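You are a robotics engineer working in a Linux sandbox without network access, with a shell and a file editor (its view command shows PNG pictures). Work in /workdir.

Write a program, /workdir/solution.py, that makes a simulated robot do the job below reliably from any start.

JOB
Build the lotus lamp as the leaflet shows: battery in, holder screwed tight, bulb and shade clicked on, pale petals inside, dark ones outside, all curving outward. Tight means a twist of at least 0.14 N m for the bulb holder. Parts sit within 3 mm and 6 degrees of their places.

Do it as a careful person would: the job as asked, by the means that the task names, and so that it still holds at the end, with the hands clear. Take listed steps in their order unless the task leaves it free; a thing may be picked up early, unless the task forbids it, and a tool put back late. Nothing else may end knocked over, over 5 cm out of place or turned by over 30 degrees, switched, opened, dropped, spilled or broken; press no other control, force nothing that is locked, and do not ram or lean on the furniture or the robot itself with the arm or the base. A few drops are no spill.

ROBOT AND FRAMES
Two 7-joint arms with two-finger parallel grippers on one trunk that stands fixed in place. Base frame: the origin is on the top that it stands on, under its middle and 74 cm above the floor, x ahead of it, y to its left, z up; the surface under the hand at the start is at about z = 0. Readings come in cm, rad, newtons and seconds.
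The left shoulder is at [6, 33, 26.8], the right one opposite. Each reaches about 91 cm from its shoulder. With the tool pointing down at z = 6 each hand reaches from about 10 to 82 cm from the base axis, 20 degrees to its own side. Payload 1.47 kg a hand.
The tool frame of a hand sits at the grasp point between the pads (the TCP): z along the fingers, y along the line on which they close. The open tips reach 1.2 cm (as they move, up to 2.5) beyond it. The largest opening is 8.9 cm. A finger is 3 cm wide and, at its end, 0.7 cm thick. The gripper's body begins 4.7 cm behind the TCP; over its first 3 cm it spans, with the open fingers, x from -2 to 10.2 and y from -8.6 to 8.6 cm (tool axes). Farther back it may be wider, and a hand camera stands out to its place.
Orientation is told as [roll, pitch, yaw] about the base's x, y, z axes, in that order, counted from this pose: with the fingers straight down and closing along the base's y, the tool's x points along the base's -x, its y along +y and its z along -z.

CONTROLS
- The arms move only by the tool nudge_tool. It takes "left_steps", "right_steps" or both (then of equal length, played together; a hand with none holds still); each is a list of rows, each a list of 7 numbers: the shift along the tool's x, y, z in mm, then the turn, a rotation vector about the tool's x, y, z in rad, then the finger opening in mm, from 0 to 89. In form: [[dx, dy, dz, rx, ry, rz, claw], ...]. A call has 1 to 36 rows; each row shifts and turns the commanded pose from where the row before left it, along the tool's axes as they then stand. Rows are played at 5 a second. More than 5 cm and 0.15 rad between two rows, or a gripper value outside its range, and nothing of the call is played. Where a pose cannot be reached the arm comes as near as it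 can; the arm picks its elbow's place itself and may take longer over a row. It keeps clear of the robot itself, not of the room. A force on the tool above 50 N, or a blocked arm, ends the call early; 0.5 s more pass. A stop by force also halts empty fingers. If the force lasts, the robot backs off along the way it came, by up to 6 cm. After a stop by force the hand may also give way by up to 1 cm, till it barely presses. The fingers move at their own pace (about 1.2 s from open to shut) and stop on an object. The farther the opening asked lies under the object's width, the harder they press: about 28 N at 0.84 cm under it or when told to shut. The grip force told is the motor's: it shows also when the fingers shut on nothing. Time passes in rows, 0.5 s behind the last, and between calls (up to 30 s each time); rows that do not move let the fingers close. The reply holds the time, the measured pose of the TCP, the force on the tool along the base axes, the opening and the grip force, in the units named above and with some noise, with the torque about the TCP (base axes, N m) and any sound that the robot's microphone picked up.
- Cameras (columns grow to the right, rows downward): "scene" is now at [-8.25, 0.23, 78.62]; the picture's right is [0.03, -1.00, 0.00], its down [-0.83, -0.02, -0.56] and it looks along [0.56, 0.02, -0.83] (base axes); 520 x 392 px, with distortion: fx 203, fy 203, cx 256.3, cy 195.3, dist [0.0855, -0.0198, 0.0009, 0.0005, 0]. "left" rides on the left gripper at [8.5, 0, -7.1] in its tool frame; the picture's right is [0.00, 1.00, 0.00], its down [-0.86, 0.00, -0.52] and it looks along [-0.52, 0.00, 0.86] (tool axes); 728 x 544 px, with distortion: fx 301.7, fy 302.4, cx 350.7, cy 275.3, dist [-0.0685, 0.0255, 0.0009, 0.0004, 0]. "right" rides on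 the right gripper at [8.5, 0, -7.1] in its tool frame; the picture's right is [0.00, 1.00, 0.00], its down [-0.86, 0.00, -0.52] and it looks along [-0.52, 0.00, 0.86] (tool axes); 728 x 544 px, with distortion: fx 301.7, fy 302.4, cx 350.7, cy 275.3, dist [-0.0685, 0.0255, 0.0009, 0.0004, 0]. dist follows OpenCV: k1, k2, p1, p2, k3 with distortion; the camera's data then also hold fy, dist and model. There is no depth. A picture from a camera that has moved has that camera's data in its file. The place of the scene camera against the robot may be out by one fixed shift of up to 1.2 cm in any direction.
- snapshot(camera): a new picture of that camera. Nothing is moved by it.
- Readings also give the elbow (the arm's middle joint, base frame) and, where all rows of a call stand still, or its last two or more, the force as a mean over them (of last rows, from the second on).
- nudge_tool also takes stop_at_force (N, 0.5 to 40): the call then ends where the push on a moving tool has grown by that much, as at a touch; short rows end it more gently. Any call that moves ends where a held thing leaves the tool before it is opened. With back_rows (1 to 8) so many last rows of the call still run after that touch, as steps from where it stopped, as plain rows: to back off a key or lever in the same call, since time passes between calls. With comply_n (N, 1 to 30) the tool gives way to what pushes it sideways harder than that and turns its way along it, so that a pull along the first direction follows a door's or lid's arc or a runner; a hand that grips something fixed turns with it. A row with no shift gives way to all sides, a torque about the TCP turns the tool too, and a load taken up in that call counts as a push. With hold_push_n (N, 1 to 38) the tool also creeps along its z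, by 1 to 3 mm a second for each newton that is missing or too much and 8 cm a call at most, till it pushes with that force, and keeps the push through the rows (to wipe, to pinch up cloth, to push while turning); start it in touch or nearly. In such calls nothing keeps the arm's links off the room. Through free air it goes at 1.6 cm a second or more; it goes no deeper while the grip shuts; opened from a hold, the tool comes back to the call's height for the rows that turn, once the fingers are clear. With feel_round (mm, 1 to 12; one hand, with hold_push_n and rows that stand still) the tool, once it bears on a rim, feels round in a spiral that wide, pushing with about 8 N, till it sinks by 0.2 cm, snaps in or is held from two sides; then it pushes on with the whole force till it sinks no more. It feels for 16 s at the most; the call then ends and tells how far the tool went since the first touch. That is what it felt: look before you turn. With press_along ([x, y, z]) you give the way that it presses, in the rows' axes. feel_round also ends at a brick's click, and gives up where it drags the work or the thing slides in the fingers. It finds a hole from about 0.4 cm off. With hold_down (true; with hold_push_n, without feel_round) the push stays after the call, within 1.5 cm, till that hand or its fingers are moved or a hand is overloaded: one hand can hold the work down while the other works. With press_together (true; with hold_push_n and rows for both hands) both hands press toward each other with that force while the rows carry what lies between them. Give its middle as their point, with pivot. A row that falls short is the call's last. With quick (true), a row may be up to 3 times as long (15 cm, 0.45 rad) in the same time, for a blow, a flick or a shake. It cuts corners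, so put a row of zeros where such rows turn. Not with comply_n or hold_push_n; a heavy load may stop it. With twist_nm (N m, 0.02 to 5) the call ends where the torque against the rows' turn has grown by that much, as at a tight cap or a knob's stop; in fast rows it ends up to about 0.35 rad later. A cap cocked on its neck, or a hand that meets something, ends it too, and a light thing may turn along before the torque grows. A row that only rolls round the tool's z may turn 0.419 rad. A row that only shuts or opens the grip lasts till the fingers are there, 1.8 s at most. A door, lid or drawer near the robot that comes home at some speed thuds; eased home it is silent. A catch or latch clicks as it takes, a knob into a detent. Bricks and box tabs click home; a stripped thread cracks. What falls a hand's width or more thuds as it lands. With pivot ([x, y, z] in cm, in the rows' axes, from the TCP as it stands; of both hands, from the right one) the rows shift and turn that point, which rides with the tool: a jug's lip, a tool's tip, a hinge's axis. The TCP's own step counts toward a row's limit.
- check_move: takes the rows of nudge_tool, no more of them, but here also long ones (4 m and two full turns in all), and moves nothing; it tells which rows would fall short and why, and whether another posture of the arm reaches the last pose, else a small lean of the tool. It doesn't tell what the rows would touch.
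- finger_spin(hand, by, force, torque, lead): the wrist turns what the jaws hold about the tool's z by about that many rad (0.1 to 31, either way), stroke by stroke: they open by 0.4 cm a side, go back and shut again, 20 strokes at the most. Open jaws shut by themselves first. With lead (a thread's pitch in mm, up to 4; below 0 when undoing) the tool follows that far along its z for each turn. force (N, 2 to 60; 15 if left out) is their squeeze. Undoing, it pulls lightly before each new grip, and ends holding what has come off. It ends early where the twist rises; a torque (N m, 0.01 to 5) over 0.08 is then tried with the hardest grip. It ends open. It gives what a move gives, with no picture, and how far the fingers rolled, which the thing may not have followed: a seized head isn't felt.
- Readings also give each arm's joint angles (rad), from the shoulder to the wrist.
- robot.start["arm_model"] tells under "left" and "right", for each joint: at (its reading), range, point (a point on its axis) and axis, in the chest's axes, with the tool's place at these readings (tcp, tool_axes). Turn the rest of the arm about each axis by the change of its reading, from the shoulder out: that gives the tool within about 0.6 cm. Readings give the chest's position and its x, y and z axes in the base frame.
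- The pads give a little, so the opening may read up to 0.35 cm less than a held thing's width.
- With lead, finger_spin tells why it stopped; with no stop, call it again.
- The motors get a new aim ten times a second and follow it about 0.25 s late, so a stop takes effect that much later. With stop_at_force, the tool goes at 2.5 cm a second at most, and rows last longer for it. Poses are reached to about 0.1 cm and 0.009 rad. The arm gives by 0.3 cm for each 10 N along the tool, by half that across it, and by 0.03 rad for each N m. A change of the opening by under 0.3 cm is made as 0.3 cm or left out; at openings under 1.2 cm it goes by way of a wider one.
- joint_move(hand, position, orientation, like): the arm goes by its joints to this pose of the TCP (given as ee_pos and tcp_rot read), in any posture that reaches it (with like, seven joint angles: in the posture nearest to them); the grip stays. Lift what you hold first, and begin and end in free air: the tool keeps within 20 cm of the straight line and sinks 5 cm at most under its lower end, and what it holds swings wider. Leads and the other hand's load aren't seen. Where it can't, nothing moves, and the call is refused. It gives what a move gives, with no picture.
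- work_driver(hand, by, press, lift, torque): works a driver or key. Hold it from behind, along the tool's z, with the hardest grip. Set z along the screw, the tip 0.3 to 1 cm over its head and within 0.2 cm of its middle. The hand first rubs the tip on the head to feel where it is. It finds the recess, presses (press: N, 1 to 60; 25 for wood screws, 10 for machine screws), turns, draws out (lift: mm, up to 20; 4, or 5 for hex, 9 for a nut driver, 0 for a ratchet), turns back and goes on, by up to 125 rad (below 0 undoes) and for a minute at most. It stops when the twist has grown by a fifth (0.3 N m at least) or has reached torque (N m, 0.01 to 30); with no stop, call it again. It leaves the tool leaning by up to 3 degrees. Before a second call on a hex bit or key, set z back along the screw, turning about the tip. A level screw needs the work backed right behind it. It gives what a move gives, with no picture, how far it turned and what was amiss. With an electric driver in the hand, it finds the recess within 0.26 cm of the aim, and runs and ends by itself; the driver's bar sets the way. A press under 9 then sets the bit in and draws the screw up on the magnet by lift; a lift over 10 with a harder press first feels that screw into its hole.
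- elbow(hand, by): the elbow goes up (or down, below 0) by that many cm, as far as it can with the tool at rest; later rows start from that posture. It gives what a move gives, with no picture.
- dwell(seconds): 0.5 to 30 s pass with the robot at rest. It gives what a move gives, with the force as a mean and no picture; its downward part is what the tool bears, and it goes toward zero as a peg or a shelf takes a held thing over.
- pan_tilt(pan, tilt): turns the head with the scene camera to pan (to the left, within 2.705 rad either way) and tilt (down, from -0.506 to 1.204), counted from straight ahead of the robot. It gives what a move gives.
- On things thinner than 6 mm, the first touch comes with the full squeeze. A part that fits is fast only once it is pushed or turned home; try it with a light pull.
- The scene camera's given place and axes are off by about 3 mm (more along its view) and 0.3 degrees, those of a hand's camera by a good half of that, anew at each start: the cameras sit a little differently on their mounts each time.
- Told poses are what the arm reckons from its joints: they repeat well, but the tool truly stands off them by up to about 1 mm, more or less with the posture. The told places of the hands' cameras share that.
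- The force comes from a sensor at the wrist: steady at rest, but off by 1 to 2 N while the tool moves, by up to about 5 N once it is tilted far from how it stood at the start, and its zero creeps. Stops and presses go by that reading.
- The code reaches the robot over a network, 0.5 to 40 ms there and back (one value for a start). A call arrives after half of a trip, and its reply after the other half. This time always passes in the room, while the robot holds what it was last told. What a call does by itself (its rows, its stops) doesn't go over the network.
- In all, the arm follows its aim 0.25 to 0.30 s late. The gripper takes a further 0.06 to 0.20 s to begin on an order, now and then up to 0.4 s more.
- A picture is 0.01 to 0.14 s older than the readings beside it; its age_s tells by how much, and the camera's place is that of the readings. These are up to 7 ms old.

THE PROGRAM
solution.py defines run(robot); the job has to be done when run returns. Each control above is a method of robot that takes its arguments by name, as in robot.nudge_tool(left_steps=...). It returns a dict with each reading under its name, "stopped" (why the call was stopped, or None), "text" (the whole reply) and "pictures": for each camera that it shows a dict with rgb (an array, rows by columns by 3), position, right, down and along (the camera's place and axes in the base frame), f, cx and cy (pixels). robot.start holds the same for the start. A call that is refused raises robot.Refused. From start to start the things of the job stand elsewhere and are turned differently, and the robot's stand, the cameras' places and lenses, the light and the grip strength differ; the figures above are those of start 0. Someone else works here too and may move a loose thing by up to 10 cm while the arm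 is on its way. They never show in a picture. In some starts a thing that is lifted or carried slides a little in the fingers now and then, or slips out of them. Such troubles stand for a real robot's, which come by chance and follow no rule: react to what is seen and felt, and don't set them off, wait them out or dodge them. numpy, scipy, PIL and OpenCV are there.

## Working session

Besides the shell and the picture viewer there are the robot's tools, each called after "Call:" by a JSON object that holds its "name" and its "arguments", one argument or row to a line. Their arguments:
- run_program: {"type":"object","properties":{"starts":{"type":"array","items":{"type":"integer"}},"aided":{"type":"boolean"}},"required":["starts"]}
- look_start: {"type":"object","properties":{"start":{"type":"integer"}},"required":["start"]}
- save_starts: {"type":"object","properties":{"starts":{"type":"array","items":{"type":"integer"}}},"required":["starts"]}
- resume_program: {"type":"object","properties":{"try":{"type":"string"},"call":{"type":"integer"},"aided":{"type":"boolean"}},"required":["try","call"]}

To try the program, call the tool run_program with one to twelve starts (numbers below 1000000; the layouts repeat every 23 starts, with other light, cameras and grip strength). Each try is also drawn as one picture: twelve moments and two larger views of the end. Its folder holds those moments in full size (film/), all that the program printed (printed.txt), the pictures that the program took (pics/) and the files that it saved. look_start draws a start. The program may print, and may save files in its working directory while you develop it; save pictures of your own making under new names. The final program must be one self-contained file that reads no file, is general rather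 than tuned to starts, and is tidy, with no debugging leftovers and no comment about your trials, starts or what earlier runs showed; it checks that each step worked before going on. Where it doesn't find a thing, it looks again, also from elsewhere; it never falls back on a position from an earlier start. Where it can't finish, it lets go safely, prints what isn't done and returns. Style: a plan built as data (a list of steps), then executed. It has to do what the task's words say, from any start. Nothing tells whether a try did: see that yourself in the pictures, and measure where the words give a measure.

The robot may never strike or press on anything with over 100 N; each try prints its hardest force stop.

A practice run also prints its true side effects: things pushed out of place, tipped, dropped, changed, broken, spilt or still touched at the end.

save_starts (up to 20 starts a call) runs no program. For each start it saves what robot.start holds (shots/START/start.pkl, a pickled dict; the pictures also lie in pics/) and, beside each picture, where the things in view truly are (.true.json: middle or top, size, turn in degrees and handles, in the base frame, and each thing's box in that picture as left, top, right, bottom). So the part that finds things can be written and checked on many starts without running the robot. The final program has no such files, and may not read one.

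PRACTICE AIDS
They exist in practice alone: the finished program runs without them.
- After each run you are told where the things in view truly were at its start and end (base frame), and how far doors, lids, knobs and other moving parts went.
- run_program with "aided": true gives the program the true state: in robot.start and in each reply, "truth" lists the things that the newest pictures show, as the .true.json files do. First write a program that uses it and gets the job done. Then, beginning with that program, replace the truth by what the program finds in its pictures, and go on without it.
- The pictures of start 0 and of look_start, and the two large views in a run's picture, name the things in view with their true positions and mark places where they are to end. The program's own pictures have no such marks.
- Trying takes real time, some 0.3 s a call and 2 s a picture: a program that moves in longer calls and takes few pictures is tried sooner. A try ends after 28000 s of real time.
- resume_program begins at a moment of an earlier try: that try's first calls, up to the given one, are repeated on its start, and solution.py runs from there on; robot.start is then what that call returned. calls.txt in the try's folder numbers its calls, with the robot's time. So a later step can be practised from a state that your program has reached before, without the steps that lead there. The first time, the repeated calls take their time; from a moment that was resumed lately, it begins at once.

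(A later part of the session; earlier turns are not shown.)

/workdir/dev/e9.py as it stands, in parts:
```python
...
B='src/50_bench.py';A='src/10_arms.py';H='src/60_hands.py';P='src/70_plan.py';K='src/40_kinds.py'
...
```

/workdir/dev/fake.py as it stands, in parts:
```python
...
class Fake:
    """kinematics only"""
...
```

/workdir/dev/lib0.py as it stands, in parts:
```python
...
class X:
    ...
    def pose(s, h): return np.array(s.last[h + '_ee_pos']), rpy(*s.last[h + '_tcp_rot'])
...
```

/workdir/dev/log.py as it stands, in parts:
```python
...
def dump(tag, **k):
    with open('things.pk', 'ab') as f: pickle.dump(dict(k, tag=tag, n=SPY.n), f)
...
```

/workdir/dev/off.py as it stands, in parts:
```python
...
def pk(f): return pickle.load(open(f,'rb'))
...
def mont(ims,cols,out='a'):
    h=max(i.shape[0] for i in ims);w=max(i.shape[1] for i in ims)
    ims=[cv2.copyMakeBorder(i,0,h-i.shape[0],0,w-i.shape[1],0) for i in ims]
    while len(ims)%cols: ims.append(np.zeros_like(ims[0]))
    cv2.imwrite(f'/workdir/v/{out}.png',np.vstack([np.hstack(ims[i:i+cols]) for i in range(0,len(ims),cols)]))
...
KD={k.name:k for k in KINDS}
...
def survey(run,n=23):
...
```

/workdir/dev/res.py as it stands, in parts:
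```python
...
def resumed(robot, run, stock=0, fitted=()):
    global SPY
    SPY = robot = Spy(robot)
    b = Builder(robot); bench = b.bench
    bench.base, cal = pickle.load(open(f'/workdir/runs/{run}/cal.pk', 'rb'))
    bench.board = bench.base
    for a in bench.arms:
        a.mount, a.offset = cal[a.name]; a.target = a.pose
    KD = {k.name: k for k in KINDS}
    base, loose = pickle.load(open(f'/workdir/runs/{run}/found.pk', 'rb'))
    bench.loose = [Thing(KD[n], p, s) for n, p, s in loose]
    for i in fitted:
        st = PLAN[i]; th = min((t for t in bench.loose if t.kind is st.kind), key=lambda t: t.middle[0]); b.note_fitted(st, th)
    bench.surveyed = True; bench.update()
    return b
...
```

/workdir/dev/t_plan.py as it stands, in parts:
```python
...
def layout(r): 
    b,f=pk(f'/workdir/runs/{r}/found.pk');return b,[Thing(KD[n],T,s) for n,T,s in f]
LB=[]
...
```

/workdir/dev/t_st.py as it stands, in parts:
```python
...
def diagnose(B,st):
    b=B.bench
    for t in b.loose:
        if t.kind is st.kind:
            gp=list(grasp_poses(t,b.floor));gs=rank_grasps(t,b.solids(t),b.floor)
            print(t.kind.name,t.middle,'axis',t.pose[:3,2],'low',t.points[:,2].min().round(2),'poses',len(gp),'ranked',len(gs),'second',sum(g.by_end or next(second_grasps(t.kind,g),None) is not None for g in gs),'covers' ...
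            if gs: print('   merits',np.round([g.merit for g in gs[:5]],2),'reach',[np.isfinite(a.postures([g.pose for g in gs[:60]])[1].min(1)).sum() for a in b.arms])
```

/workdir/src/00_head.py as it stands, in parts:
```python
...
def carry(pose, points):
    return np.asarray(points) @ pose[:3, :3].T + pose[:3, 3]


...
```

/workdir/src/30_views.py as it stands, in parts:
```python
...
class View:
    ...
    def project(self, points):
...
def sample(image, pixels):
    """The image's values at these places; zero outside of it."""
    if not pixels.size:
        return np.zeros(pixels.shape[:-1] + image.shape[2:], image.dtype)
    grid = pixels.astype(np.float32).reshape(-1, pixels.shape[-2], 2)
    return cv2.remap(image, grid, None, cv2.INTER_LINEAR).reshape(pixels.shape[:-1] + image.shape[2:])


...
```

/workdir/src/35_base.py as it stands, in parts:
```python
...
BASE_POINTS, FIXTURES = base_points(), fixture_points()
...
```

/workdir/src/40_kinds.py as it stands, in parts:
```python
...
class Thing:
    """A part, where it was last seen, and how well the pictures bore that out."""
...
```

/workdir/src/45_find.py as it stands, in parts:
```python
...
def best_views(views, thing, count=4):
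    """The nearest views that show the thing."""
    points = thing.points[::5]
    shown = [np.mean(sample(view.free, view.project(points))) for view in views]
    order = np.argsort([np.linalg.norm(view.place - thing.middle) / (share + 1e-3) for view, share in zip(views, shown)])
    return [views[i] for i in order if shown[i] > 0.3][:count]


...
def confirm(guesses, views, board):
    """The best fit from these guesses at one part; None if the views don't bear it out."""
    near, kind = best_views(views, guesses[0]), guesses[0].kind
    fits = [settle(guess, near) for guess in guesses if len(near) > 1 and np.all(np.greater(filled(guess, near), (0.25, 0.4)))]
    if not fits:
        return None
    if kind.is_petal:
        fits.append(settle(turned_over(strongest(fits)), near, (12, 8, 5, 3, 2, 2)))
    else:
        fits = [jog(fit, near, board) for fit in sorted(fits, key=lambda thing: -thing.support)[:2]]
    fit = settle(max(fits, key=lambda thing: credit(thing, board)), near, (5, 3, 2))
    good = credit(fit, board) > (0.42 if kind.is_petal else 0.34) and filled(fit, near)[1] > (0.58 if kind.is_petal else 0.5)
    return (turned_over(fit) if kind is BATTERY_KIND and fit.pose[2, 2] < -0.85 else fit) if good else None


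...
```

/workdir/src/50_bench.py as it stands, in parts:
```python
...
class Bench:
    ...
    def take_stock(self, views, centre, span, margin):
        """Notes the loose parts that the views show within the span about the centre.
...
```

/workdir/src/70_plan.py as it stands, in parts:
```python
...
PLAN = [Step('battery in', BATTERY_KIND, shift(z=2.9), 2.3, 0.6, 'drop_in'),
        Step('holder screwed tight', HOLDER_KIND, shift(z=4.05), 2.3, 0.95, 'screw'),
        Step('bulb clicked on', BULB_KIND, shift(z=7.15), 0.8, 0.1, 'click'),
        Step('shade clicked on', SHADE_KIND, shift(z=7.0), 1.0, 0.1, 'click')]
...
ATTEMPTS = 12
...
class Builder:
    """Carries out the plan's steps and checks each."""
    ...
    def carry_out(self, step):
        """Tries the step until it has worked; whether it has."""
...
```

View /workdir/v/a.png

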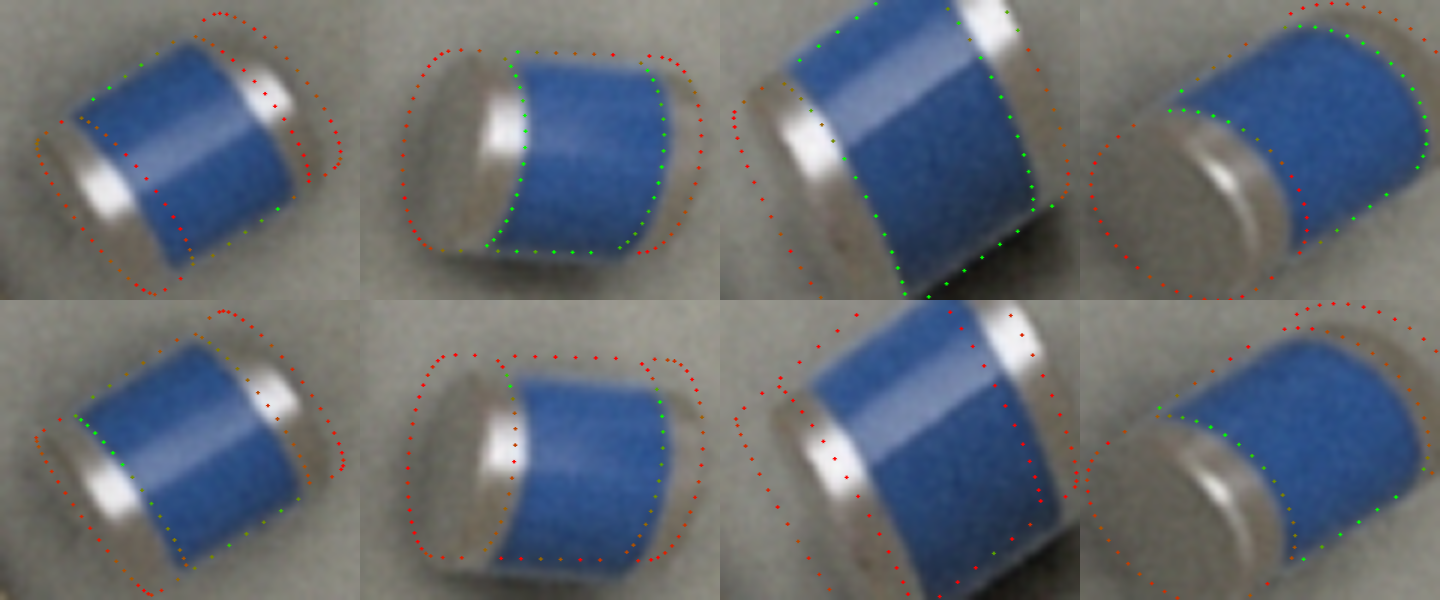

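```bash
cd /workdir/dev && sed -i 's/(0.42 if kind.is_petal else 0.34)/(0.42 if kind.is_petal else 0.3)/' ../src/45_find.py
A="036_start101 036_start102 036_start103 036_start105 036_start106 036_start107 036_start108 036_start109 030_start0 030_start2 030_start3 030_start5"; B="037_start110 037_start112 037_start113 037_start114 037_start93 037_start96 037_start99 030_start6 030_start8 030_start12 030_start19"
(timeout 570 python3 -u t_plan.py $A > /tmp/o1 2>&1 &  timeout 570 python3 -u t_plan.py $B > /tmp/o2 2>&1; wait); cat /tmp/o1 /tmp/o2 | uniq -c | cut -c1-170
```

```text
      6 dark petal in socket 2: the right hand finds no way to the lamp
     12 dark petal in socket 8: no dark petal can be grasped
      1 036_start101 19 t 1501 calls 888 cpu 70 picks 24 worst merits [0.95 0.95 1.06 1.3 ]
      2 pale petal in socket 8: no pale petal can be grasped
      1 036_start102 20 t 1079 calls 655 cpu 37 picks 22 worst merits [0.62 1.27 1.47 1.48]
      1 036_start103 20 t 952 calls 580 cpu 38 picks 21 worst merits [1.1  1.11 1.23 1.36]
      1 036_start105 20 t 963 calls 573 cpu 38 picks 21 worst merits [0.44 0.46 0.46 1.61]
      1 036_start106 20 t 955 calls 573 cpu 39 picks 21 worst merits [-0.3  -0.02  1.53  1.66]
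     12 holder screwed tight: no holder can be grasped
      1 036_start107 1 t 487 calls 291 cpu 21 picks 2 worst merits [0.66 2.12]
      6 dark petal in socket 2: the right hand finds no way to the lamp
      1 036_start108 20 t 1090 calls 653 cpu 46 picks 23 worst merits [0.45 0.5  0.52 0.71]
      1 036_start109 20 t 947 calls 575 cpu 32 picks 20 worst merits [0.07 0.37 0.86 1.06]
      1 030_start0 20 t 981 calls 581 cpu 42 picks 21 worst merits [0.49 1.15 1.22 1.44]
      5 pale petal in socket 8: no pale petal can be grasped
      1 030_start2 20 t 1113 calls 675 cpu 33 picks 21 worst merits [0.54 0.99 1.02 1.05]
     12 dark petal in socket 8: no dark petal can be grasped
      1 030_start3 19 t 1309 calls 791 cpu 47 picks 20 worst merits [1.28 1.37 1.37 1.59]
     12 holder screwed tight: no holder can be grasped
      1 030_start5 1 t 410 calls 259 cpu 25 picks 1 worst merits [2.12]
      1 037_start110 20 t 942 calls 573 cpu 46 picks 20 worst merits [0.5  0.93 1.14 1.37]
     12 bulb clicked on: no bulb can be grasped
      1 037_start112 2 t 1644 calls 1103 cpu 103 picks 50 worst merits [1.45 1.57 1.57 1.57]
      1 037_start113 20 t 944 calls 572 cpu 30 picks 20 worst merits [0.22 0.76 0.88 0.89]
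     12 dark petal in socket 8: no dark petal can be grasped
      1 037_start114 19 t 1296 calls 778 cpu 43 picks 19 worst merits [0.43 0.86 1.03 1.18]
     12 pale petal in socket 8: no pale petal can be grasped
      1 037_start93 11 t 1014 calls 584 cpu 48 picks 12 worst merits [1.45 1.5  1.54 1.59]
     12 dark petal in socket 8: no dark petal can be grasped
      1 037_start96 19 t 1277 calls 768 cpu 44 picks 19 worst merits [0.65 1.18 1.2  1.52]
      1 037_start99 20 t 961 calls 563 cpu 35 picks 21 worst merits [0.33 0.75 1.01 1.06]
      1 030_start6 20 t 1057 calls 634 cpu 45 picks 23 worst merits [0.11 0.76 0.92 1.14]
      1 030_start8 20 t 1053 calls 636 cpu 46 picks 23 worst merits [0.51 0.54 0.67 1.32]
      1 030_start12 20 t 936 calls 570 cpu 30 picks 20 worst merits [0.21 0.63 1.13 1.34]
      1 030_start19 20 t 1011 calls 619 cpu 41 picks 22 worst merits [0.71 0.81 1.23 1.46]
```

```bash
cd /workdir/dev && cat > t_23.py <<'E'
exec(open('t_st.py').read())
V=False;ATTEMPTS=1
for r in sys.argv[1:]:
  LB[:]=[-.1,0,0,0]
  f=Fake(int(r.split('start')[1])%23,False);B=Builder(f);B.bench.base,B.bench.loose=layout(r);B.bench.board=B.bench.base;B.bench.take_stock()
  for st in PLAN:
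    if not B.carry_out(st):
        print(r);diagnose(B,st)
        pickle.dump((B.bench.base,[(t.kind.name,t.pose) for t in B.bench.loose],[(t.kind.name,t.pose) for t in B.bench.fitted],st.title),open(f'/tmp/stuck_{r}.pk','wb'))
        break
  else: print(r,'ok')
E
(python3 -u t_23.py 036_start101 036_start107 030_start3 030_start5 036_start102 > /tmp/o1 2>&1 &  python3 -u t_23.py 037_start112 037_start114 037_start93 037_start96 030_start2 > /tmp/o2 2>&1; wait); cat /tmp/o1 /tmp/o2 | cut -c1-170
```

```text
dark petal in socket 2: the right hand finds no way to the lamp
036_start101
dark petal [61.35 45.5   0.98] axis [0.57 0.78 0.25] low -0.11 poses 16 ranked 32 second 28 covers 0
   merits [2.02 1.82 1.78 1.58 1.58] reach [np.int64(32), np.int64(0)]
dark petal [30.68 43.05  1.46] axis [-0.6   0.75  0.28] low 0.13 poses 36 ranked 42 second 42 covers 1
   merits [1.78 1.72 1.66 1.66 1.65] reach [np.int64(42), np.int64(0)]
dark petal [37.12 44.3   1.26] axis [-0.9   0.15  0.4 ] low -0.1 poses 0 ranked 0 second 0 covers 0
holder screwed tight: no holder can be grasped
036_start107
holder [ 45.88 -39.95   2.81] axis [ 0.   -0.36  0.93] low 0.13 poses 6 ranked 0 second 0 covers 0
dark petal in socket 8: no dark petal can be grasped
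030_start3
dark petal [38.83 22.61  2.41] axis [ 0.27 -0.87  0.41] low 0.89 poses 30 ranked 0 second 0 covers 0
holder screwed tight: no holder can be grasped
030_start5
holder [ 50.92 -45.85   2.68] axis [ 0.01 -0.26  0.97] low 0.18 poses 6 ranked 2 second 2 covers 0
   merits [2.05 2.05] reach [np.int64(0), np.int64(0)]
pale petal in socket 8: no pale petal can be grasped
036_start102
pale petal [ 27.45 -25.32   0.67] axis [ 0.06  0.95 -0.31] low -0.09 poses 16 ranked 24 second 24 covers 0
   merits [1.81 1.73 1.71 1.61 1.59] reach [np.int64(9), np.int64(15)]
bulb clicked on: no bulb can be grasped
037_start112
bulb [56.98 35.52  1.97] axis [0.98 0.21 0.04] low 1.02 poses 31 ranked 18 second 0 covers 1
   merits [0.32 0.28 0.23 0.18 0.12] reach [np.int64(18), np.int64(0)]
dark petal in socket 8: no dark petal can be grasped
037_start114
dark petal [47.21 45.93  0.74] axis [0.93 0.08 0.35] low 0.03 poses 0 ranked 0 second 0 covers 0
pale petal in socket 8: no pale petal can be grasped
037_start93
pale petal [ 27.01 -25.22   0.89] axis [-0.11 -0.93 -0.36] low -0.19 poses 65 ranked 3 second 1 covers 0
   merits [0.54 0.44 0.24] reach [np.int64(0), np.int64(3)]
dark petal in socket 8: no dark petal can be grasped
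037_start96
dark petal [32.36 44.54  0.92] axis [0.86 0.32 0.4 ] low -0.3 poses 1 ranked 2 second 2 covers 0
   merits [1.05 0.85] reach [np.int64(1), np.int64(0)]
pale petal in socket 8: no pale petal can be grasped
030_start2
pale petal [ 28.45 -28.37   1.14] axis [ 0.36  0.92 -0.16] low -0.0 poses 13 ranked 2 second 2 covers 0
   merits [0.54 0.34] reach [np.int64(0), np.int64(2)]
```

```bash
cd /workdir && sed -n 1,260p src/10_arms.py
```

```text
# ---------------------------------------------------------------------------- arms

FULL_OPEN = 8.9
CAMERA = frame(np.c_[EY, unit([-0.8567, 0, -0.5156]), unit([-0.5156, 0, 0.8567])], (8.5, 0, -7.1))


def tip_reach(width):
    """How far the fingertips stand beyond the TCP at this opening."""
    return np.sqrt(5.5 ** 2 - (width / 2 - 0.9) ** 2) - 3.0


def hand_balls(width):
    """Balls (x, y, z, radius) round the hand and wrist, in the tool frame."""
    tip, half = tip_reach(width), width / 2
    balls = [(0, 0, -7.8, 4.4), (0, 0, -12, 4.8), (0, 0, -18, 5.0), (0, 0, -24, 6.5),
             (8.7, 0, -7.6, 3.2), (5.5, 0, -11, 2.5)]
    for side in (-1, 1):
        balls += [(0, side * (half + 0.5), tip - 1.2, 1.9), (0, side * (half + 1.2), tip - 3.6, 2.0),
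                  (0, side * (half + 2.3), tip - 6.0, 1.9), (0, side * 3.6, -6.8, 2.6)]
    return np.array(balls, float)


class Chain:
    """Kinematics of one arm, for many postures at a time."""

    def __init__(self, model, chest):
        self.at = np.array(model['at'])
        self.low, self.high = np.array(model['range']).T + [[0.1], [-0.1]]
        self.low[0] = 0.1                     # below this the shoulder's housing sweeps the leaflet
        self.low[3] = 0.55                    # short of the stretched elbow
        self.points = carry(chest, model['point'])
        self.axes = unit(model['axis']) @ chest[:3, :3].T
        self.tool = chest @ frame(spin(unspin(np.array(model['tool_axes']).T)), model['tcp'])
        self.cross = np.array([np.cross(np.eye(3), axis) for axis in self.axes])

    def forward(self, q):
        """Tool poses, joint points and joint axes."""
        angle = (q - self.at)[..., None, None]
        turns = np.eye(3) + np.sin(angle) * self.cross + (1 - np.cos(angle)) * (self.cross @ self.cross)
        points, axes = np.empty((2, len(q), 7, 3))
        rot, offset = np.broadcast_to(np.eye(3), (len(q), 3, 3)), 0.0
        for i in range(7):
            points[:, i], axes[:, i] = rot @ self.points[i] + offset, rot @ self.axes[i]
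            rot = rot @ turns[:, i]
            offset = points[:, i] - rot @ self.points[i]
        tools = np.tile(np.eye(4), (len(q), 1, 1))
        tools[:, :3, :3], tools[:, :3, 3] = rot @ self.tool[:3, :3], rot @ self.tool[:3, 3] + offset
        return tools, points, axes

    def solve(self, goals, seeds, rounds=36, settle=True):
        """Postures near the seeds that reach the goals, and which of them do.

        With settle the spare freedom is used to keep off the joints' ends.
        """
        q, weight = np.array(seeds, float), np.ones(np.shape(seeds))
        lowest = weight * (self.low + 0.4)
        lowest[:, 0] = np.clip(q[:, 0], self.low[0] + 0.1, lowest[:, 0])
        for k in range(rounds + 1):
            tools, points, axes = self.forward(q)
            error = np.c_[(goals[..., :3, 3] - tools[:, :3, 3]) / 25,
                          unspin(goals[..., :3, :3] @ tools[:, :3, :3].transpose(0, 2, 1))]
            if k == rounds:
                break
            jac = np.concatenate([np.cross(axes, tools[:, None, :3, 3] - points) / 25, axes], 2)
            pull = np.zeros_like(q)
            if settle and k < rounds - 6:
                pull = 0.5 * (np.clip(q, lowest, self.high - 0.4) - q)
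            weighted = jac * weight[..., None]
            rest = error - np.einsum('nij,ni->nj', jac, pull)
            normal = jac.transpose(0, 2, 1) @ weighted + 3e-4 * np.eye(6)
            step = pull + (weighted @ np.linalg.solve(normal, rest[..., None]))[..., 0]
            q += step * np.minimum(1, 0.4 / (np.abs(step).max(1, keepdims=True) + 1e-9))
            if settle:
                q[:, 6] = (q[:, 6] + np.pi) % (2 * np.pi) - np.pi
                held = np.clip(q[:, :6], self.low[:6], self.high[:6])
                weight[:, :6] = np.where(held == q[:, :6], 1.0, 0.03)
                q[:, :6] = held
        inside = ((q > self.low - 0.05) & (q < self.high + 0.05)).all(1)
        return q, inside & (np.abs(error).max(1) < 2e-3)

    def strain(self, q):
        """How awkward the postures are."""
        near_end = np.clip(q, self.low + 0.35, self.high - 0.35) - q
        straight_wrist = np.maximum(0, 0.4 - np.abs(q[..., 5]))
        return (20 * (near_end ** 2).sum(-1) + 12 * straight_wrist ** 2 + 0.15 * q[..., 4] ** 2
                + 0.15 * q[..., 2] ** 2 + 0.15 * q[..., 1] ** 2)


class Arm:
    """One arm: its readings, its moves and what it holds."""

    SEEDS = np.array([[q1, 0.2, 0.4 - q1, 1.8, q5, q6, 0.0]
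                      for q1 in (0.5, 1.4) for q5, q6 in ((0, 1.2), (1.3, 1.2), (-1.3, 1.2), (0, -0.6))]
                     + [[0.2, -0.5, -0.6, 2.8, -0.5, 0.7, 0.0], [2.6, -1.5, -1.6, 1.2, -1.0, 1.5, 0.0]])
    SLOWNESS = np.array([1, 1, 1, 1, 0.7, 0.7, 0.4])

    def __init__(self, body, name):
        self.body, self.name = body, name
        self.side = 1 if name == 'left' else -1
        start = body.robot.start
        chest = frame(np.array(start['chest axes']).T, start['chest position'])
        self.chain = Chain(start['arm_model'][name], chest)
        self.offset, self.mount = np.zeros(3), np.eye(4)      # by how much the told tool and camera are off
        self.target = self.pose
        self.opening = min(FULL_OPEN, self.width)
        self.held, self.grasp = None, None                    # the part's pose is given in the tool frame

    def reading(self, key):
        return np.array(self.body.reply[f'{self.name}_{key}'], float)

    pose = property(lambda self: tool_pose(self.reading('ee_pos') + self.offset, *self.reading('tcp_rot')))
    joints = property(lambda self: self.reading('joint angles'))
    width = property(lambda self: float(self.reading('gripper_width')))
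    force = property(lambda self: self.reading('wrist_force'))
    torque = property(lambda self: self.reading('wrist_torque'))
    grip_force = property(lambda self: float(self.reading('gripper_force')))
    holds = property(lambda self: self.width > self.opening + 0.12 and self.grip_force > 2.5)
    other = property(lambda self: self.body.arms['right' if self.name == 'left' else 'left'])

    def balls(self, q, hand=True):
        """Centres and radii of balls round the arm, and round its hand and load, in each posture."""
        tools, points, axes = self.chain.forward(q)
        shoulder, upper, elbow, wrist = (points[:, i] for i in (1, 2, 3, 4))
        back = axes[:, 4] * np.sum(axes[:, 4] * (elbow - wrist), 1, keepdims=True)
        up, inward = unit(upper - shoulder), -self.side * axes[:, 1]
        bulge = [shoulder + 6 * inward + k * up for k in (0, 3, 6, 9, 12, 15)]
        centres = np.stack(bulge + [shoulder + 14 * up, shoulder + 20 * up, elbow]
                           + [wrist + back * s for s in (0.8, 0.55, 0.28, 0)], 1)
        radii = np.array([5.9] * 6 + [6.5, 7.0, 9.0, 7.0, 6.5, 7.5, 8.0])
        local = hand_balls(max(self.width, self.opening))
        if not hand:
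            local = local[2:4]
        elif self.held:
            load = self.held.points[::6]
            local = np.r_[local, np.c_[load, np.full(len(load), 0.5)]]
        placed = local[:, :3] @ tools[:, :3, :3].transpose(0, 2, 1) + tools[:, None, :3, 3]
        return np.concatenate([centres, placed], 1), np.r_[radii, local[:, 3]]

    def room(self, q, hand=True, other=True):
        """The least gap to the room, the things and the other arm, in each posture."""
        centres, radii = self.balls(q, hand)
        gap = (centres - self.body.corner).min(-1)
        gap = np.minimum(gap, self.body.obstacles.query(centres, distance_upper_bound=15)[0])
        if other:
            theirs, their_radii = self.other.balls(self.other.joints[None])
            between = np.linalg.norm(centres[:, :, None] - theirs[0], axis=-1) - their_radii
            gap = np.minimum(gap, between.min(-1))
        return (gap - radii).min(1)

    def may_reach(self, pose):
        """A quick test that rules out the poses that are too far away."""
        return np.linalg.norm(carry(pose, -26 * EZ) - self.chain.points[1]) < 70.5

    def postures(self, goals, other=False):
        """For each goal the postures that reach it with the arm in the clear, and their costs."""
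        seeds = np.r_[self.joints[None], self.SEEDS]
        q = np.tile(seeds, (len(goals), 1))
        wanted = np.repeat(np.array(goals), len(seeds), 0)
        tools, _, axes = self.chain.forward(q)
        along = np.sum(axes[:, 6] * tools[:, :3, 2], 1)
        mix = tools[:, :3, :3].transpose(0, 2, 1) @ wanted[:, :3, :3]
        q[:, 6] += along * np.arctan2(mix[:, 1, 0] - mix[:, 0, 1], mix[:, 0, 0] + mix[:, 1, 1])
        q, reached = self.chain.solve(wanted, q)
        cost = np.full(len(q), np.inf)
        if reached.any():
            room = self.room(q[reached], hand=False, other=other)
            cost[reached] = np.where(room > 1, self.chain.strain(q[reached]) + 0.3 * np.maximum(0, 3 - room), np.inf)
        return q.reshape(len(goals), -1, 7), cost.reshape(len(goals), -1)

    def follow(self, q, poses):
        """The postures in which straight moves through the poses would leave the arm; None if it can't."""
        path, last = [q], self.chain.forward(q[None])[0][0]
        for pose in poses:
            distance, angle = apart(last, pose)
            count = int(max(distance / 3, angle / 0.15)) + 1
            for k in range(count):
                q, reached = self.chain.solve(blend(last, pose, (k + 1) / count), path[-1][None], 3, settle=False)
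                if not reached[0] or np.abs(q[0] - path[-1]).max() > 0.45:
                    return None
                path.append(q[0])
            last = pose

    def clear(self, path):
        """Whether the postures keep a margin, which may shrink to what there is at the two ends."""
        room = self.room(path)
        tools = self.chain.forward(path)[0][:, :3, 3]
        need = np.full(len(path), 2.0)
        for end in (0, -1):
            need = np.minimum(need, room[end] - 0.3 + 0.15 * np.linalg.norm(tools - tools[end], axis=1))
        return (room >= need).all()

    def swing_clear(self, a, b):
        path = np.linspace(a, b, int(np.abs(b - a).max() / 0.07) + 3)
        tools = self.chain.forward(path)[0][:, :3, 3]
        strays = np.linalg.norm(tools - np.linspace(tools[0], tools[-1], len(tools)), axis=1).max()
        return strays < 18 and tools[:, 2].min() > tools[[0, -1], 2].min() - 4.5 and self.clear(path)

    def route(self, goal):
        """Postures to swing through on the way to the goal posture."""
        start = self.joints
        if self.swing_clear(start, goal):
            return [goal]
        mids = np.array([start + share * (goal - start) for share in (0.5, 0.2, 0.8)])
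        tools = self.chain.forward(mids)[0]
        offsets = [(0, 0, 7), (0, 0, 14), (-4, 10, 8), (-6, 22, 12), (6, 8, 10)]
        wanted = np.array([shift(x, self.side * y, z) @ tool for x, y, z in offsets for tool in tools])
        vias, reached = self.chain.solve(wanted, np.tile(mids, (len(offsets), 1)), 14, settle=False)
        rests = [[0.5, -0.3, -0.4, 2.0, 0, 1.4, q7] for q7 in (start[6], goal[6])]
        vias = np.r_[vias[reached], rests]
        vias = vias[self.room(vias) > 2]
        first = [via for via in vias if self.swing_clear(start, via)]
        last = [via for via in vias if self.swing_clear(via, goal)]
        for a, b in sorted(itertools.product(first, last), key=lambda pair: np.abs(pair[0] - pair[1]).sum()):
            if np.array_equal(a, b):
                return [a, goal]
            if self.swing_clear(a, b):
                return [a, b, goal]
        return None

    def swing(self, q, pose=None):
        """Goes by the joints to this posture; where the robot finds no way, in shorter legs, the shortest of them straight."""
        pose = self.chain.forward(q[None])[0][0] if pose is None else pose
        angles = Rotation.from_matrix(pose[:3, :3] @ FINGERS_DOWN).as_euler('xyz')
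        try:
            stopped = self.body.call('joint_move', hand=self.name, position=(pose[:3, 3] - self.offset).tolist(),
                                     orientation=angles.tolist(), like=q.tolist())['stopped']
        except Refusal:
            distance, angle = apart(self.pose, pose)
            if distance < 6 and angle < 0.5:
                self.slide(pose, must=True, stop_at_force=8)
            else:
                self.swing((self.joints + q) / 2)
                self.swing(q, pose)
            return
        self.target = pose
        if stopped or apart(self.pose, pose)[0] > 1:
            self.target = self.pose
            raise Trouble(f'the {self.name} arm was stopped on its way: {stopped}')

    def way(self, goal, then=()):
        """Postures to swing through to the goal, none if the straight line will do; None if there is no way.

        The last posture also serves the straight moves that are to follow.
        """
        def serves(q):
            path = self.follow(q, then)
            return path is not None and self.room(path, hand=False, other=False).min() > 0.7

        distance, angle = apart(self.pose, goal)
        if distance < 25 and angle < 1.2:
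            path = self.follow(self.joints, [goal])
            if path is not None and self.chain.strain(path[-1]) < 3 and self.clear(path) and serves(path[-1]):
                return []
        (q,), (cost,) = self.postures([goal], other=True)
        cost = cost + 0.4 * np.abs(q - self.joints) @ self.SLOWNESS
        routes = (self.route(q[i]) for i in np.argsort(cost)[:min(5, np.isfinite(cost).sum())] if serves(q[i]))
        return next(filter(None, routes), None)

    def travel(self, path, opening=None):
```

```bash
cd /workdir/dev && sed -n 1,58p ../src/35_base.py; cat > t_24.py <<'E'
from off import *
ims=[]
for run,c in (('036_start101',(37.1,44.3)),('037_start114',(47.2,45.9)),('037_start96',(32.4,44.5)),('030_start3',(38.8,22.6)),('037_start112',(57,35.5)),('036_start102',(27.4,-25.3)),('037_start93',(27,-25.2)),('030_start2',(28.4,-28.4)),('030_start5',(50.9,-45.8))):
    base,vs,tr=survey(run,23);b,f=pk(f'/workdir/runs/{run}/found.pk');f=[Thing(KD[n],T,s) for n,T,s in f]
    t=min(f,key=lambda t:np.linalg.norm(t.middle[:2]-c));v=best_views(vs[6:23],t)[0]
    res=20;xs,ys=c[0]+np.arange(11,-11,-1/res),c[1]+np.arange(11,-11,-1/res)
    P=np.stack(list(np.meshgrid(xs,ys,indexing='ij'))+[np.full((len(xs),len(ys)),1.2)],-1)
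    im=sample(v.rgb,v.project(P))[...,::-1].copy()
    for p in carry(base,FIXTURES):
        if p[2]<3: cv2.circle(im,(int((c[1]+11-p[1])*res),int((c[0]+11-p[0])*res)),1,(0,255,0),-1)
    cv2.putText(im,f'{run[4:]} y_z{t.pose[2,1]:.2f} x_z{t.pose[2,0]:.2f}',(4,14),0,.5,(255,255,0),1);ims.append(im)
mont(ims,3)
E
python3 t_24.py
```

```text
# ---------------------------------------------------------------------------- the lamp's base

SOCKET_TOP, CUP_TOP, BOARD_TOP = 4.68, 5.18, 0.88
SOCKETS = {PALE: [turn(EZ, (k - 2) * np.pi / 4) @ shift(0, 4.62, SOCKET_TOP) for k in range(8)],
           DARK: [turn(EZ, (k - 1.5) * np.pi / 4) @ shift(0, 7.45, SOCKET_TOP) for k in range(8)]}
STANDS = [shift(x, side * y, 2.8) @ turn(EZ, np.pi / 2)
          for side in (-1, 1) for x in (-8.2, 0, 8.2) for y in (20, 28, 36) if x >= 0 or y < 36]


class Rims:
    """The bright rims of the sockets, in the frame of the lamp's base: origin under its middle, x as the robot's."""

    def __init__(self):
        spots, outward = [], []
        for (width, depth), sink, sign in (((2.3, 1.48), 0.1, 1), ((1.64, 0.84), 0.25, -1)):
            for side in (-1, 1):
                spots += [(s * width / 2, side * depth / 2, -sink) for s in (-0.7, -0.25, 0.25, 0.7)]
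                spots += [(side * width / 2, s * depth / 2, -sink) for s in (-0.4, 0.4)]
                outward += [sign * side * EY] * 4 + [sign * side * EX] * 2
        sockets = SOCKETS[PALE] + SOCKETS[DARK]
        self.spots = np.concatenate([carry(socket, spots) for socket in sockets])
        self.outward = np.concatenate([outward @ socket[:3, :3].T for socket in sockets])
        self.middle = SOCKET_TOP * EZ

    def edges(self, view, _, pose):
        pixels, ahead, out = view.project(carry(pose, [self.spots, self.spots + 0.1 * np.cross(self.outward, EZ),
                                                       self.spots + 0.05 * self.outward]))
        normals = unit(ahead - pixels) @ [[0, 1], [-1, 0]]
        normals *= np.sign(np.sum(normals * (out - pixels), 1, keepdims=True))
        keep = (sample(view.free, pixels) > 0) & (view.colours(pixels)[:, 0] < 0.2)
        return self.spots[keep], pixels[keep], normals[keep], None


RIMS = Rims()


def lattice(*ranges):
    return np.stack(np.meshgrid(*[np.linspace(*span) for span in ranges], indexing='ij'), -1).reshape(-1, len(ranges))


def base_points():
    """Points on the lamp's base and its sockets."""
    disc = lattice((-9.3, 9.3, 32), (-9.3, 9.3, 32), (2.55, 2.55, 1))
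    disc = [disc[np.hypot(disc[:, 0], disc[:, 1]) < 9], [9.25 * heading(a) + 2.45 * EZ for a in np.arange(0, 6.28, 0.05)]]
    sockets = [carry(pose, lattice((-1.15, 1.15, 5), (-0.74, 0.74, 3), (-1, 0, 2))) for pose in sum(SOCKETS.values(), [])]
    return np.concatenate(disc + sockets + [[1.9 * heading(a) + CUP_TOP * EZ for a in np.arange(0, 6.28, 0.3)]])


def fixture_points():
    """Points on the stands, the leaflet and the window sill, in the board's frame: the one that the base has at first."""
    stands = [carry(pose, lattice((-1.38, 1.38, 6), (-1.02, 1.02, 5), (0, 0, 1))) for pose in STANDS]
    ring = [1.2 * heading(a) + (14.4, 21.5, 1.8) for a in np.arange(0, 6.28, 0.3)]
    leaflet = [lattice((-15.2 - 0.577 * z, 0, 1), (-21, 21, 57 if z < 8 else 29), (z, 0, 1))
               for z in np.r_[0:8:0.7, 8.7:27:1.5]]
    sill = lattice((1, 45, 23), (-58, -52.5, 3), (21, 31, 5))
    return np.concatenate(stands + [ring, sill] + leaflet)
```

View /workdir/v/a.png

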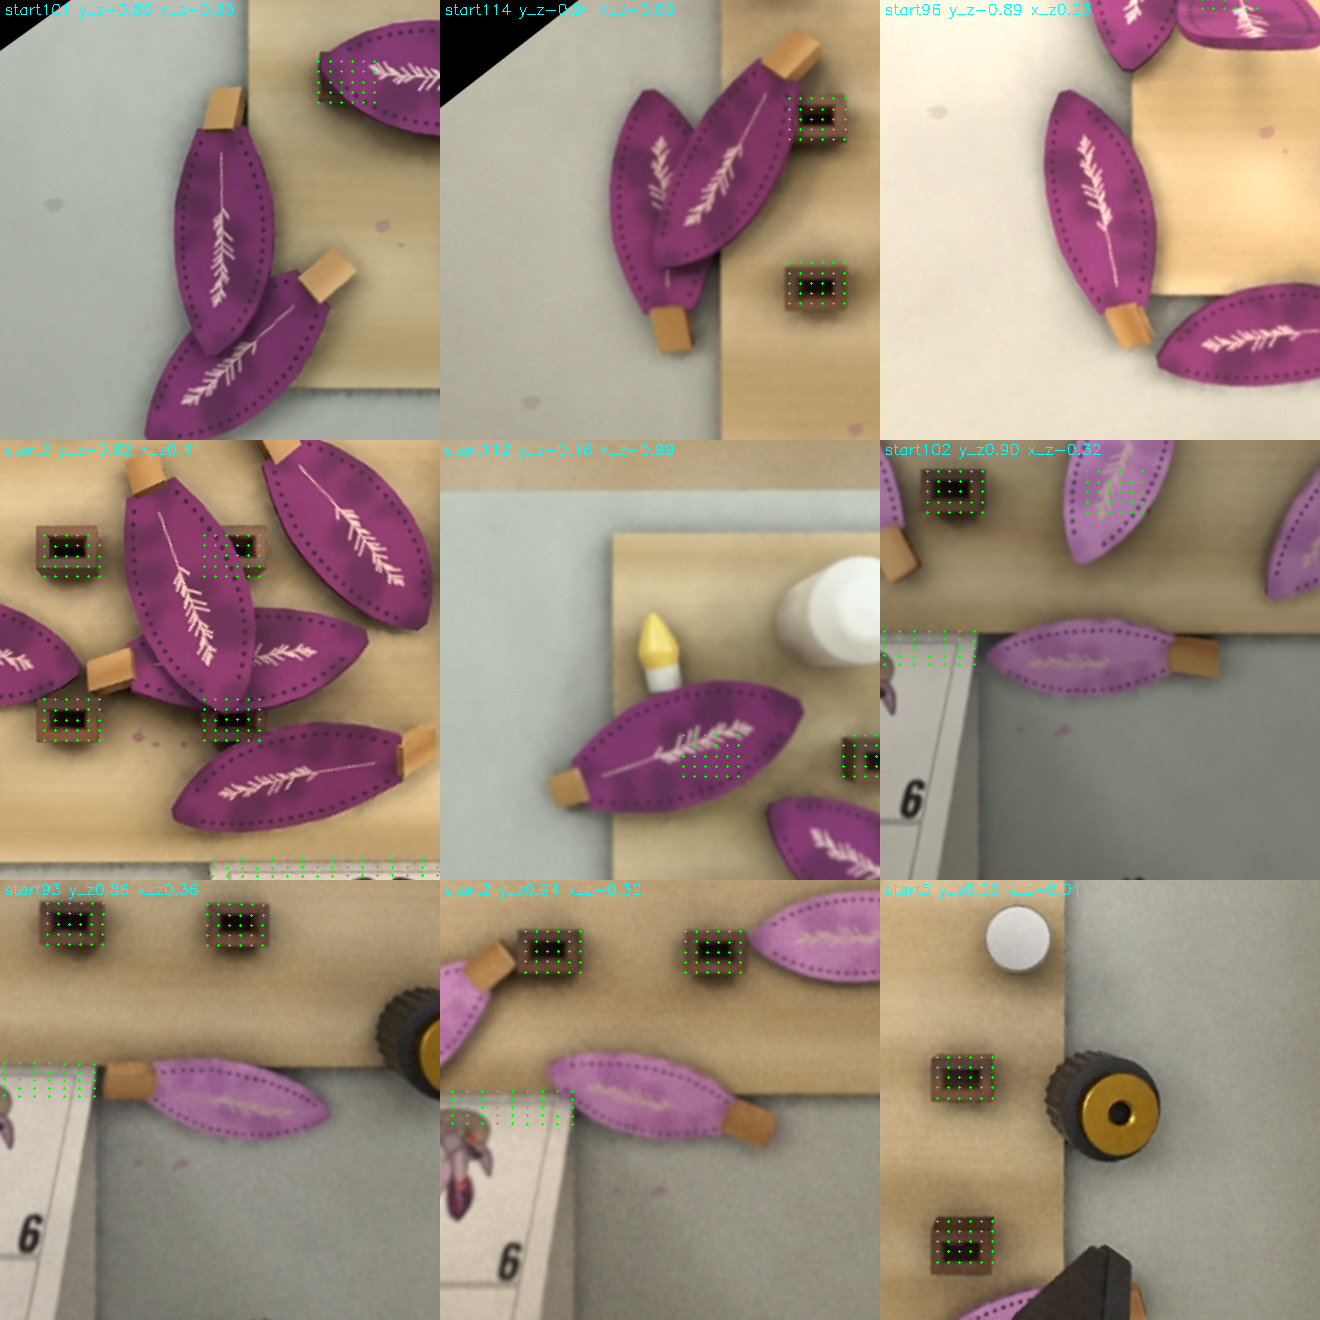

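```bash
cd /workdir && sed -n 260,432p src/10_arms.py; cd dev; timeout 60 python3 -u t_plan.py v 037_start112 2>&1 | head -12
```

```text
    def travel(self, path, opening=None):
        """Goes through free air to the first pose of the path, ready for the rest; whether there was a way."""
        route = self.way(path[0], path[1:])
        if route is None:
            return False
        for q in route:
            self.swing(q, path[0] if q is route[-1] else None)
        if not route or opening not in (None, self.opening):
            self.slide(path[0], opening=opening, must=True)
        return True

    def choose(self, paths, extra=0.0, tries=4, opening=None):
        """Travels to the handiest of these paths and returns its number; None if there is no way to any."""
        q, cost = self.postures([path[0] for path in paths])
        cost = (cost + 0.4 * np.abs(q - self.joints) @ self.SLOWNESS).min(1) + extra
        order = np.argsort(cost)[:min(tries, np.isfinite(cost).sum())]
        return next((i for i in order if self.travel(paths[i], opening)), None)

    def rest(self):
        """Gets out of the other arm's way."""
        if self.side * self.pose[1, 3] < 30 or self.pose[2, 3] < 24:
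            self.choose([[tool_pose((40, 38 * self.side, 28), yaw=yaw)] for yaw in np.arange(0.4, 6, 0.8)], tries=8)

    def watch(self, eye, spot, azimuths=np.arange(0, 6.2, np.pi / 4)):
        """Takes a picture of the spot from the eye, clear above the fingers; None if the arm can't get there."""
        paths = [[aim(np.subtract(spot, eye), heading(azimuth), eye) @ turn(EX, -0.2) @ inverse(CAMERA)]
                 for azimuth in azimuths]
        theirs, radii = self.other.balls(self.other.joints[None])
        ours = hand_balls(FULL_OPEN)
        paths = [path for path in paths if (cdist(carry(path[0], ours[:, :3]), theirs[0]) - radii - ours[:, 3:]).min() > 0.5]
        return None if not paths or self.choose(paths, opening=None if self.held else FULL_OPEN) is None else self.look()

    def rows(self, poses, step=4.0, turn_step=0.14):
        rows, last = [], self.target
        for pose in poses:
            distance, angle = apart(last, pose)
            count = max(1, int(np.ceil(max(distance / step, angle / turn_step))))
            line = [blend(last, pose, k / count) for k in range(count + 1)]
            for a, b in zip(line, line[1:]):
                move = inverse(a) @ b
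                rows.append([*(10 * move[:3, 3]).tolist(), *unspin(move[:3, :3]).tolist(), 10 * self.opening])
            last = pose
        return rows

    def play(self, rows, **options):
        """Plays the rows and returns why they were stopped, or None."""
        for first in range(0, len(rows), 36):
            stopped = self.body.call('nudge_tool', **{f'{self.name}_steps': rows[first:first + 36]}, **options)['stopped']
            if stopped:
                self.target = self.pose
                return stopped
        return None

    def slide(self, *poses, step=4.0, turn_step=0.14, opening=None, must=False, **options):
        """Moves the tool along straight lines and returns why it was stopped, or None."""
        if opening is not None:
            self.opening = float(np.clip(opening, 0, FULL_OPEN))
        rows, self.target = self.rows(poses, step, turn_step), poses[-1]
        stopped = self.play(rows, **options)
        if apart(self.pose, self.target)[0] > 1.2:
            self.target = self.pose
        if must and (stopped or apart(self.pose, poses[-1])[0] > 1.2):
            raise Trouble(f'the {self.name} hand fell short: {stopped}')
        return stopped

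    def ease(self, pose, step=1.5):
        """Moves slowly to a pose in free air, where it shows whether the robot has shifted the target under a load."""
        stopped = self.slide(pose, pose, step=step)
        distance, angle = apart(self.pose, pose)
        if distance > 0.18 or angle > 0.018:
            self.target = self.pose
        return stopped

    def feel(self, goal, force, fine=1.5, step=0.2):
        """Moves to the goal, the last stretch slowly, and returns by how much a touch left it short."""
        start, distance = self.target, max(apart(self.target, goal)[0], 1e-6)
        near = blend(goal, start, min(1.0, fine / distance))
        rows = self.rows([near], 0.5) if distance > fine else []
        self.target = near if rows else start
        rows += self.rows([goal], step)
        self.target = goal
        if not self.play(rows, stop_at_force=force):
            return 0.0
        short = (goal - self.pose)[:3, 3] @ (goal - start)[:3, 3] / distance
        self.target = blend(goal, start, short / distance)
        return short

    def grip(self, opening):
        """Sets the fingers and returns the opening that they reach."""
        self.slide(self.target, opening=opening)
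        return self.width

    def bear(self, goal, force, straight=False):
        """Goes down toward the goal until it bears on something with this force, or something clicks.

        The arm gives sideways under a load; with straight each step makes up for that.
        """
        idle, snaps = self.force[2], self.body.snaps
        if self.feel(goal, 4, 4) > 0.9 and self.force[2] - idle < 1.5:
            self.feel(goal, 4, 4)
        start = self.pose
        for _ in range(int((start - goal)[2, 3] / 0.15 + force / 2) + 2):
            if self.force[2] - idle > force or self.body.snaps > snaps or self.pose[2, 3] < goal[2, 3] + 0.12:
                break
            stray = (start - self.pose)[:3, 3] * (0.8, 0.8, 0) * straight
            target = shift(*stray - 0.15 * EZ) @ self.target
            rows, self.target = self.rows([target, target]), target
            self.play(rows)

    def feel_round(self):
        """Presses lightly downward and feels round for a hole."""
        self.play(self.rows([self.target] * 3), hold_push_n=8, feel_round=4, press_along=(-self.pose[2, :3]).tolist())
        self.target = self.pose

    def roll_room(self):
        """By how much the wrist can still turn the tool about its z axis."""
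        tools, _, axes = self.chain.forward(self.joints[None])
        return self.chain.high[6] - self.joints[6] * np.sign(axes[0, 6] @ tools[0, :3, 2])

    def check(self):
        if not self.holds:
            raise Trouble(f'the {self.held.kind.name} has slipped out of the {self.name} hand')

    def make_out(self, views):
        """Finds how the part sits in the hand; whether the views show it."""
        self.check()
        views, play = [view.within(self.pose, 0.04 if view.camera == self.name else 0.12) for view in views], (0.5, 0.15)
        seeds = [self.held] + [fit_in_hand(self.held, [view], play) for view in views if len(views) > 1]
        fit = foremost([fit_in_hand(seed, views, play) for seed in seeds], 0.04)
        if fit.support > 0.3:
            self.held = fit
        return fit.support > 0.3

    def measure(self, views):
        if not self.make_out(views):
            raise Trouble(f'the {self.held.kind.name} in the {self.name} hand is not to be made out')

    def steady(self, view, least):
        """Whether the hand's own view shows, with at least this support, that the part hasn't slid in the fingers."""
        self.check()
        near, far = (fit_in_hand(self.held, [view.within(self.pose, 0.04)], play) for play in ((0.1, 0.02), (0.4, 0.1)))
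        slid = apart(far.pose, self.held.pose)[0] > 0.4 and far.support > near.support + 0.08
        self.held = far if slid else near
        return not slid and max(near.support, far.support) > least

    def look(self):
        """A picture of the hand's camera, without what the two hands hide."""
        view = View(self.body.robot.snapshot(camera=self.name)['pictures'][self.name], self.offset, self.mount)
        for arm in (self, self.other):
            if np.linalg.norm(arm.pose[:3, 3] - view.place) < 30:
                view.add_hand(arm.pose, arm.width, arm is self)
        view.camera = self.name
        view.balance(self.body.wood)
        return view


class Body:
    """The robot: its latest reply, its two arms, and the points and the corner of the room that they keep clear of."""

    def __init__(self, robot):
        self.robot, self.reply, self.snaps = robot, robot.start, 0
        self.obstacles, self.corner, self.wood = None, None, np.zeros((0, 3))
        self.arms = {name: Arm(self, name) for name in ('left', 'right')}

    def call(self, control, **arguments):
        try:
            self.reply = getattr(self.robot, control)(**arguments)
        except self.robot.Refused as refusal:
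            raise Refusal(f'{control} was refused: {refusal}') from refusal
        self.snaps += 'snap' in str(self.reply.get('heard'))
        return self.reply


   pick r battery [ 33. -27.   3.] w3.0/4.4 at [ 0.  -0.   4.4] tilt 0.01 m2.00 t2 cpu2
   pick r holder [ 52. -17.   3.] w4.8/6.2 at [-0.  -0.   3.9] tilt 0.01 m2.12 t95 cpu5
   pick l dark petal [53. 35.  3.] w5.3/6.7 at [-0.   0.5  5.5] tilt 0.08 m1.45 t209 cpu6
   pick l dark petal [54. 31.  4.] w5.4/6.8 at [-0.   1.9  7.5] tilt 0.08 m1.57 t236 cpu8
   pick l dark petal [54. 31.  4.] w5.4/6.8 at [-0.   1.9  7.5] tilt 0.08 m1.57 t262 cpu10
   pick l dark petal [54. 31.  4.] w5.4/6.8 at [-0.   1.9  7.5] tilt 0.08 m1.57 t285 cpu12
bulb clicked on: no bulb can be grasped
   pick l dark petal [54. 31.  4.] w5.4/6.8 at [-0.   1.9  7.5] tilt 0.08 m1.57 t343 cpu15
   pick l dark petal [54. 31.  4.] w5.4/6.8 at [0.  1.9 7.5] tilt 0.08 m1.57 t367 cpu17
   pick l dark petal [54. 31.  4.] w5.4/6.8 at [-0.   1.9  7.5] tilt 0.08 m1.57 t390 cpu19
   pick l dark petal [54. 31.  4.] w5.4/6.8 at [-0.   1.9  7.5] tilt 0.08 m1.57 t413 cpu20
bulb clicked on: no bulb can be grasped
```

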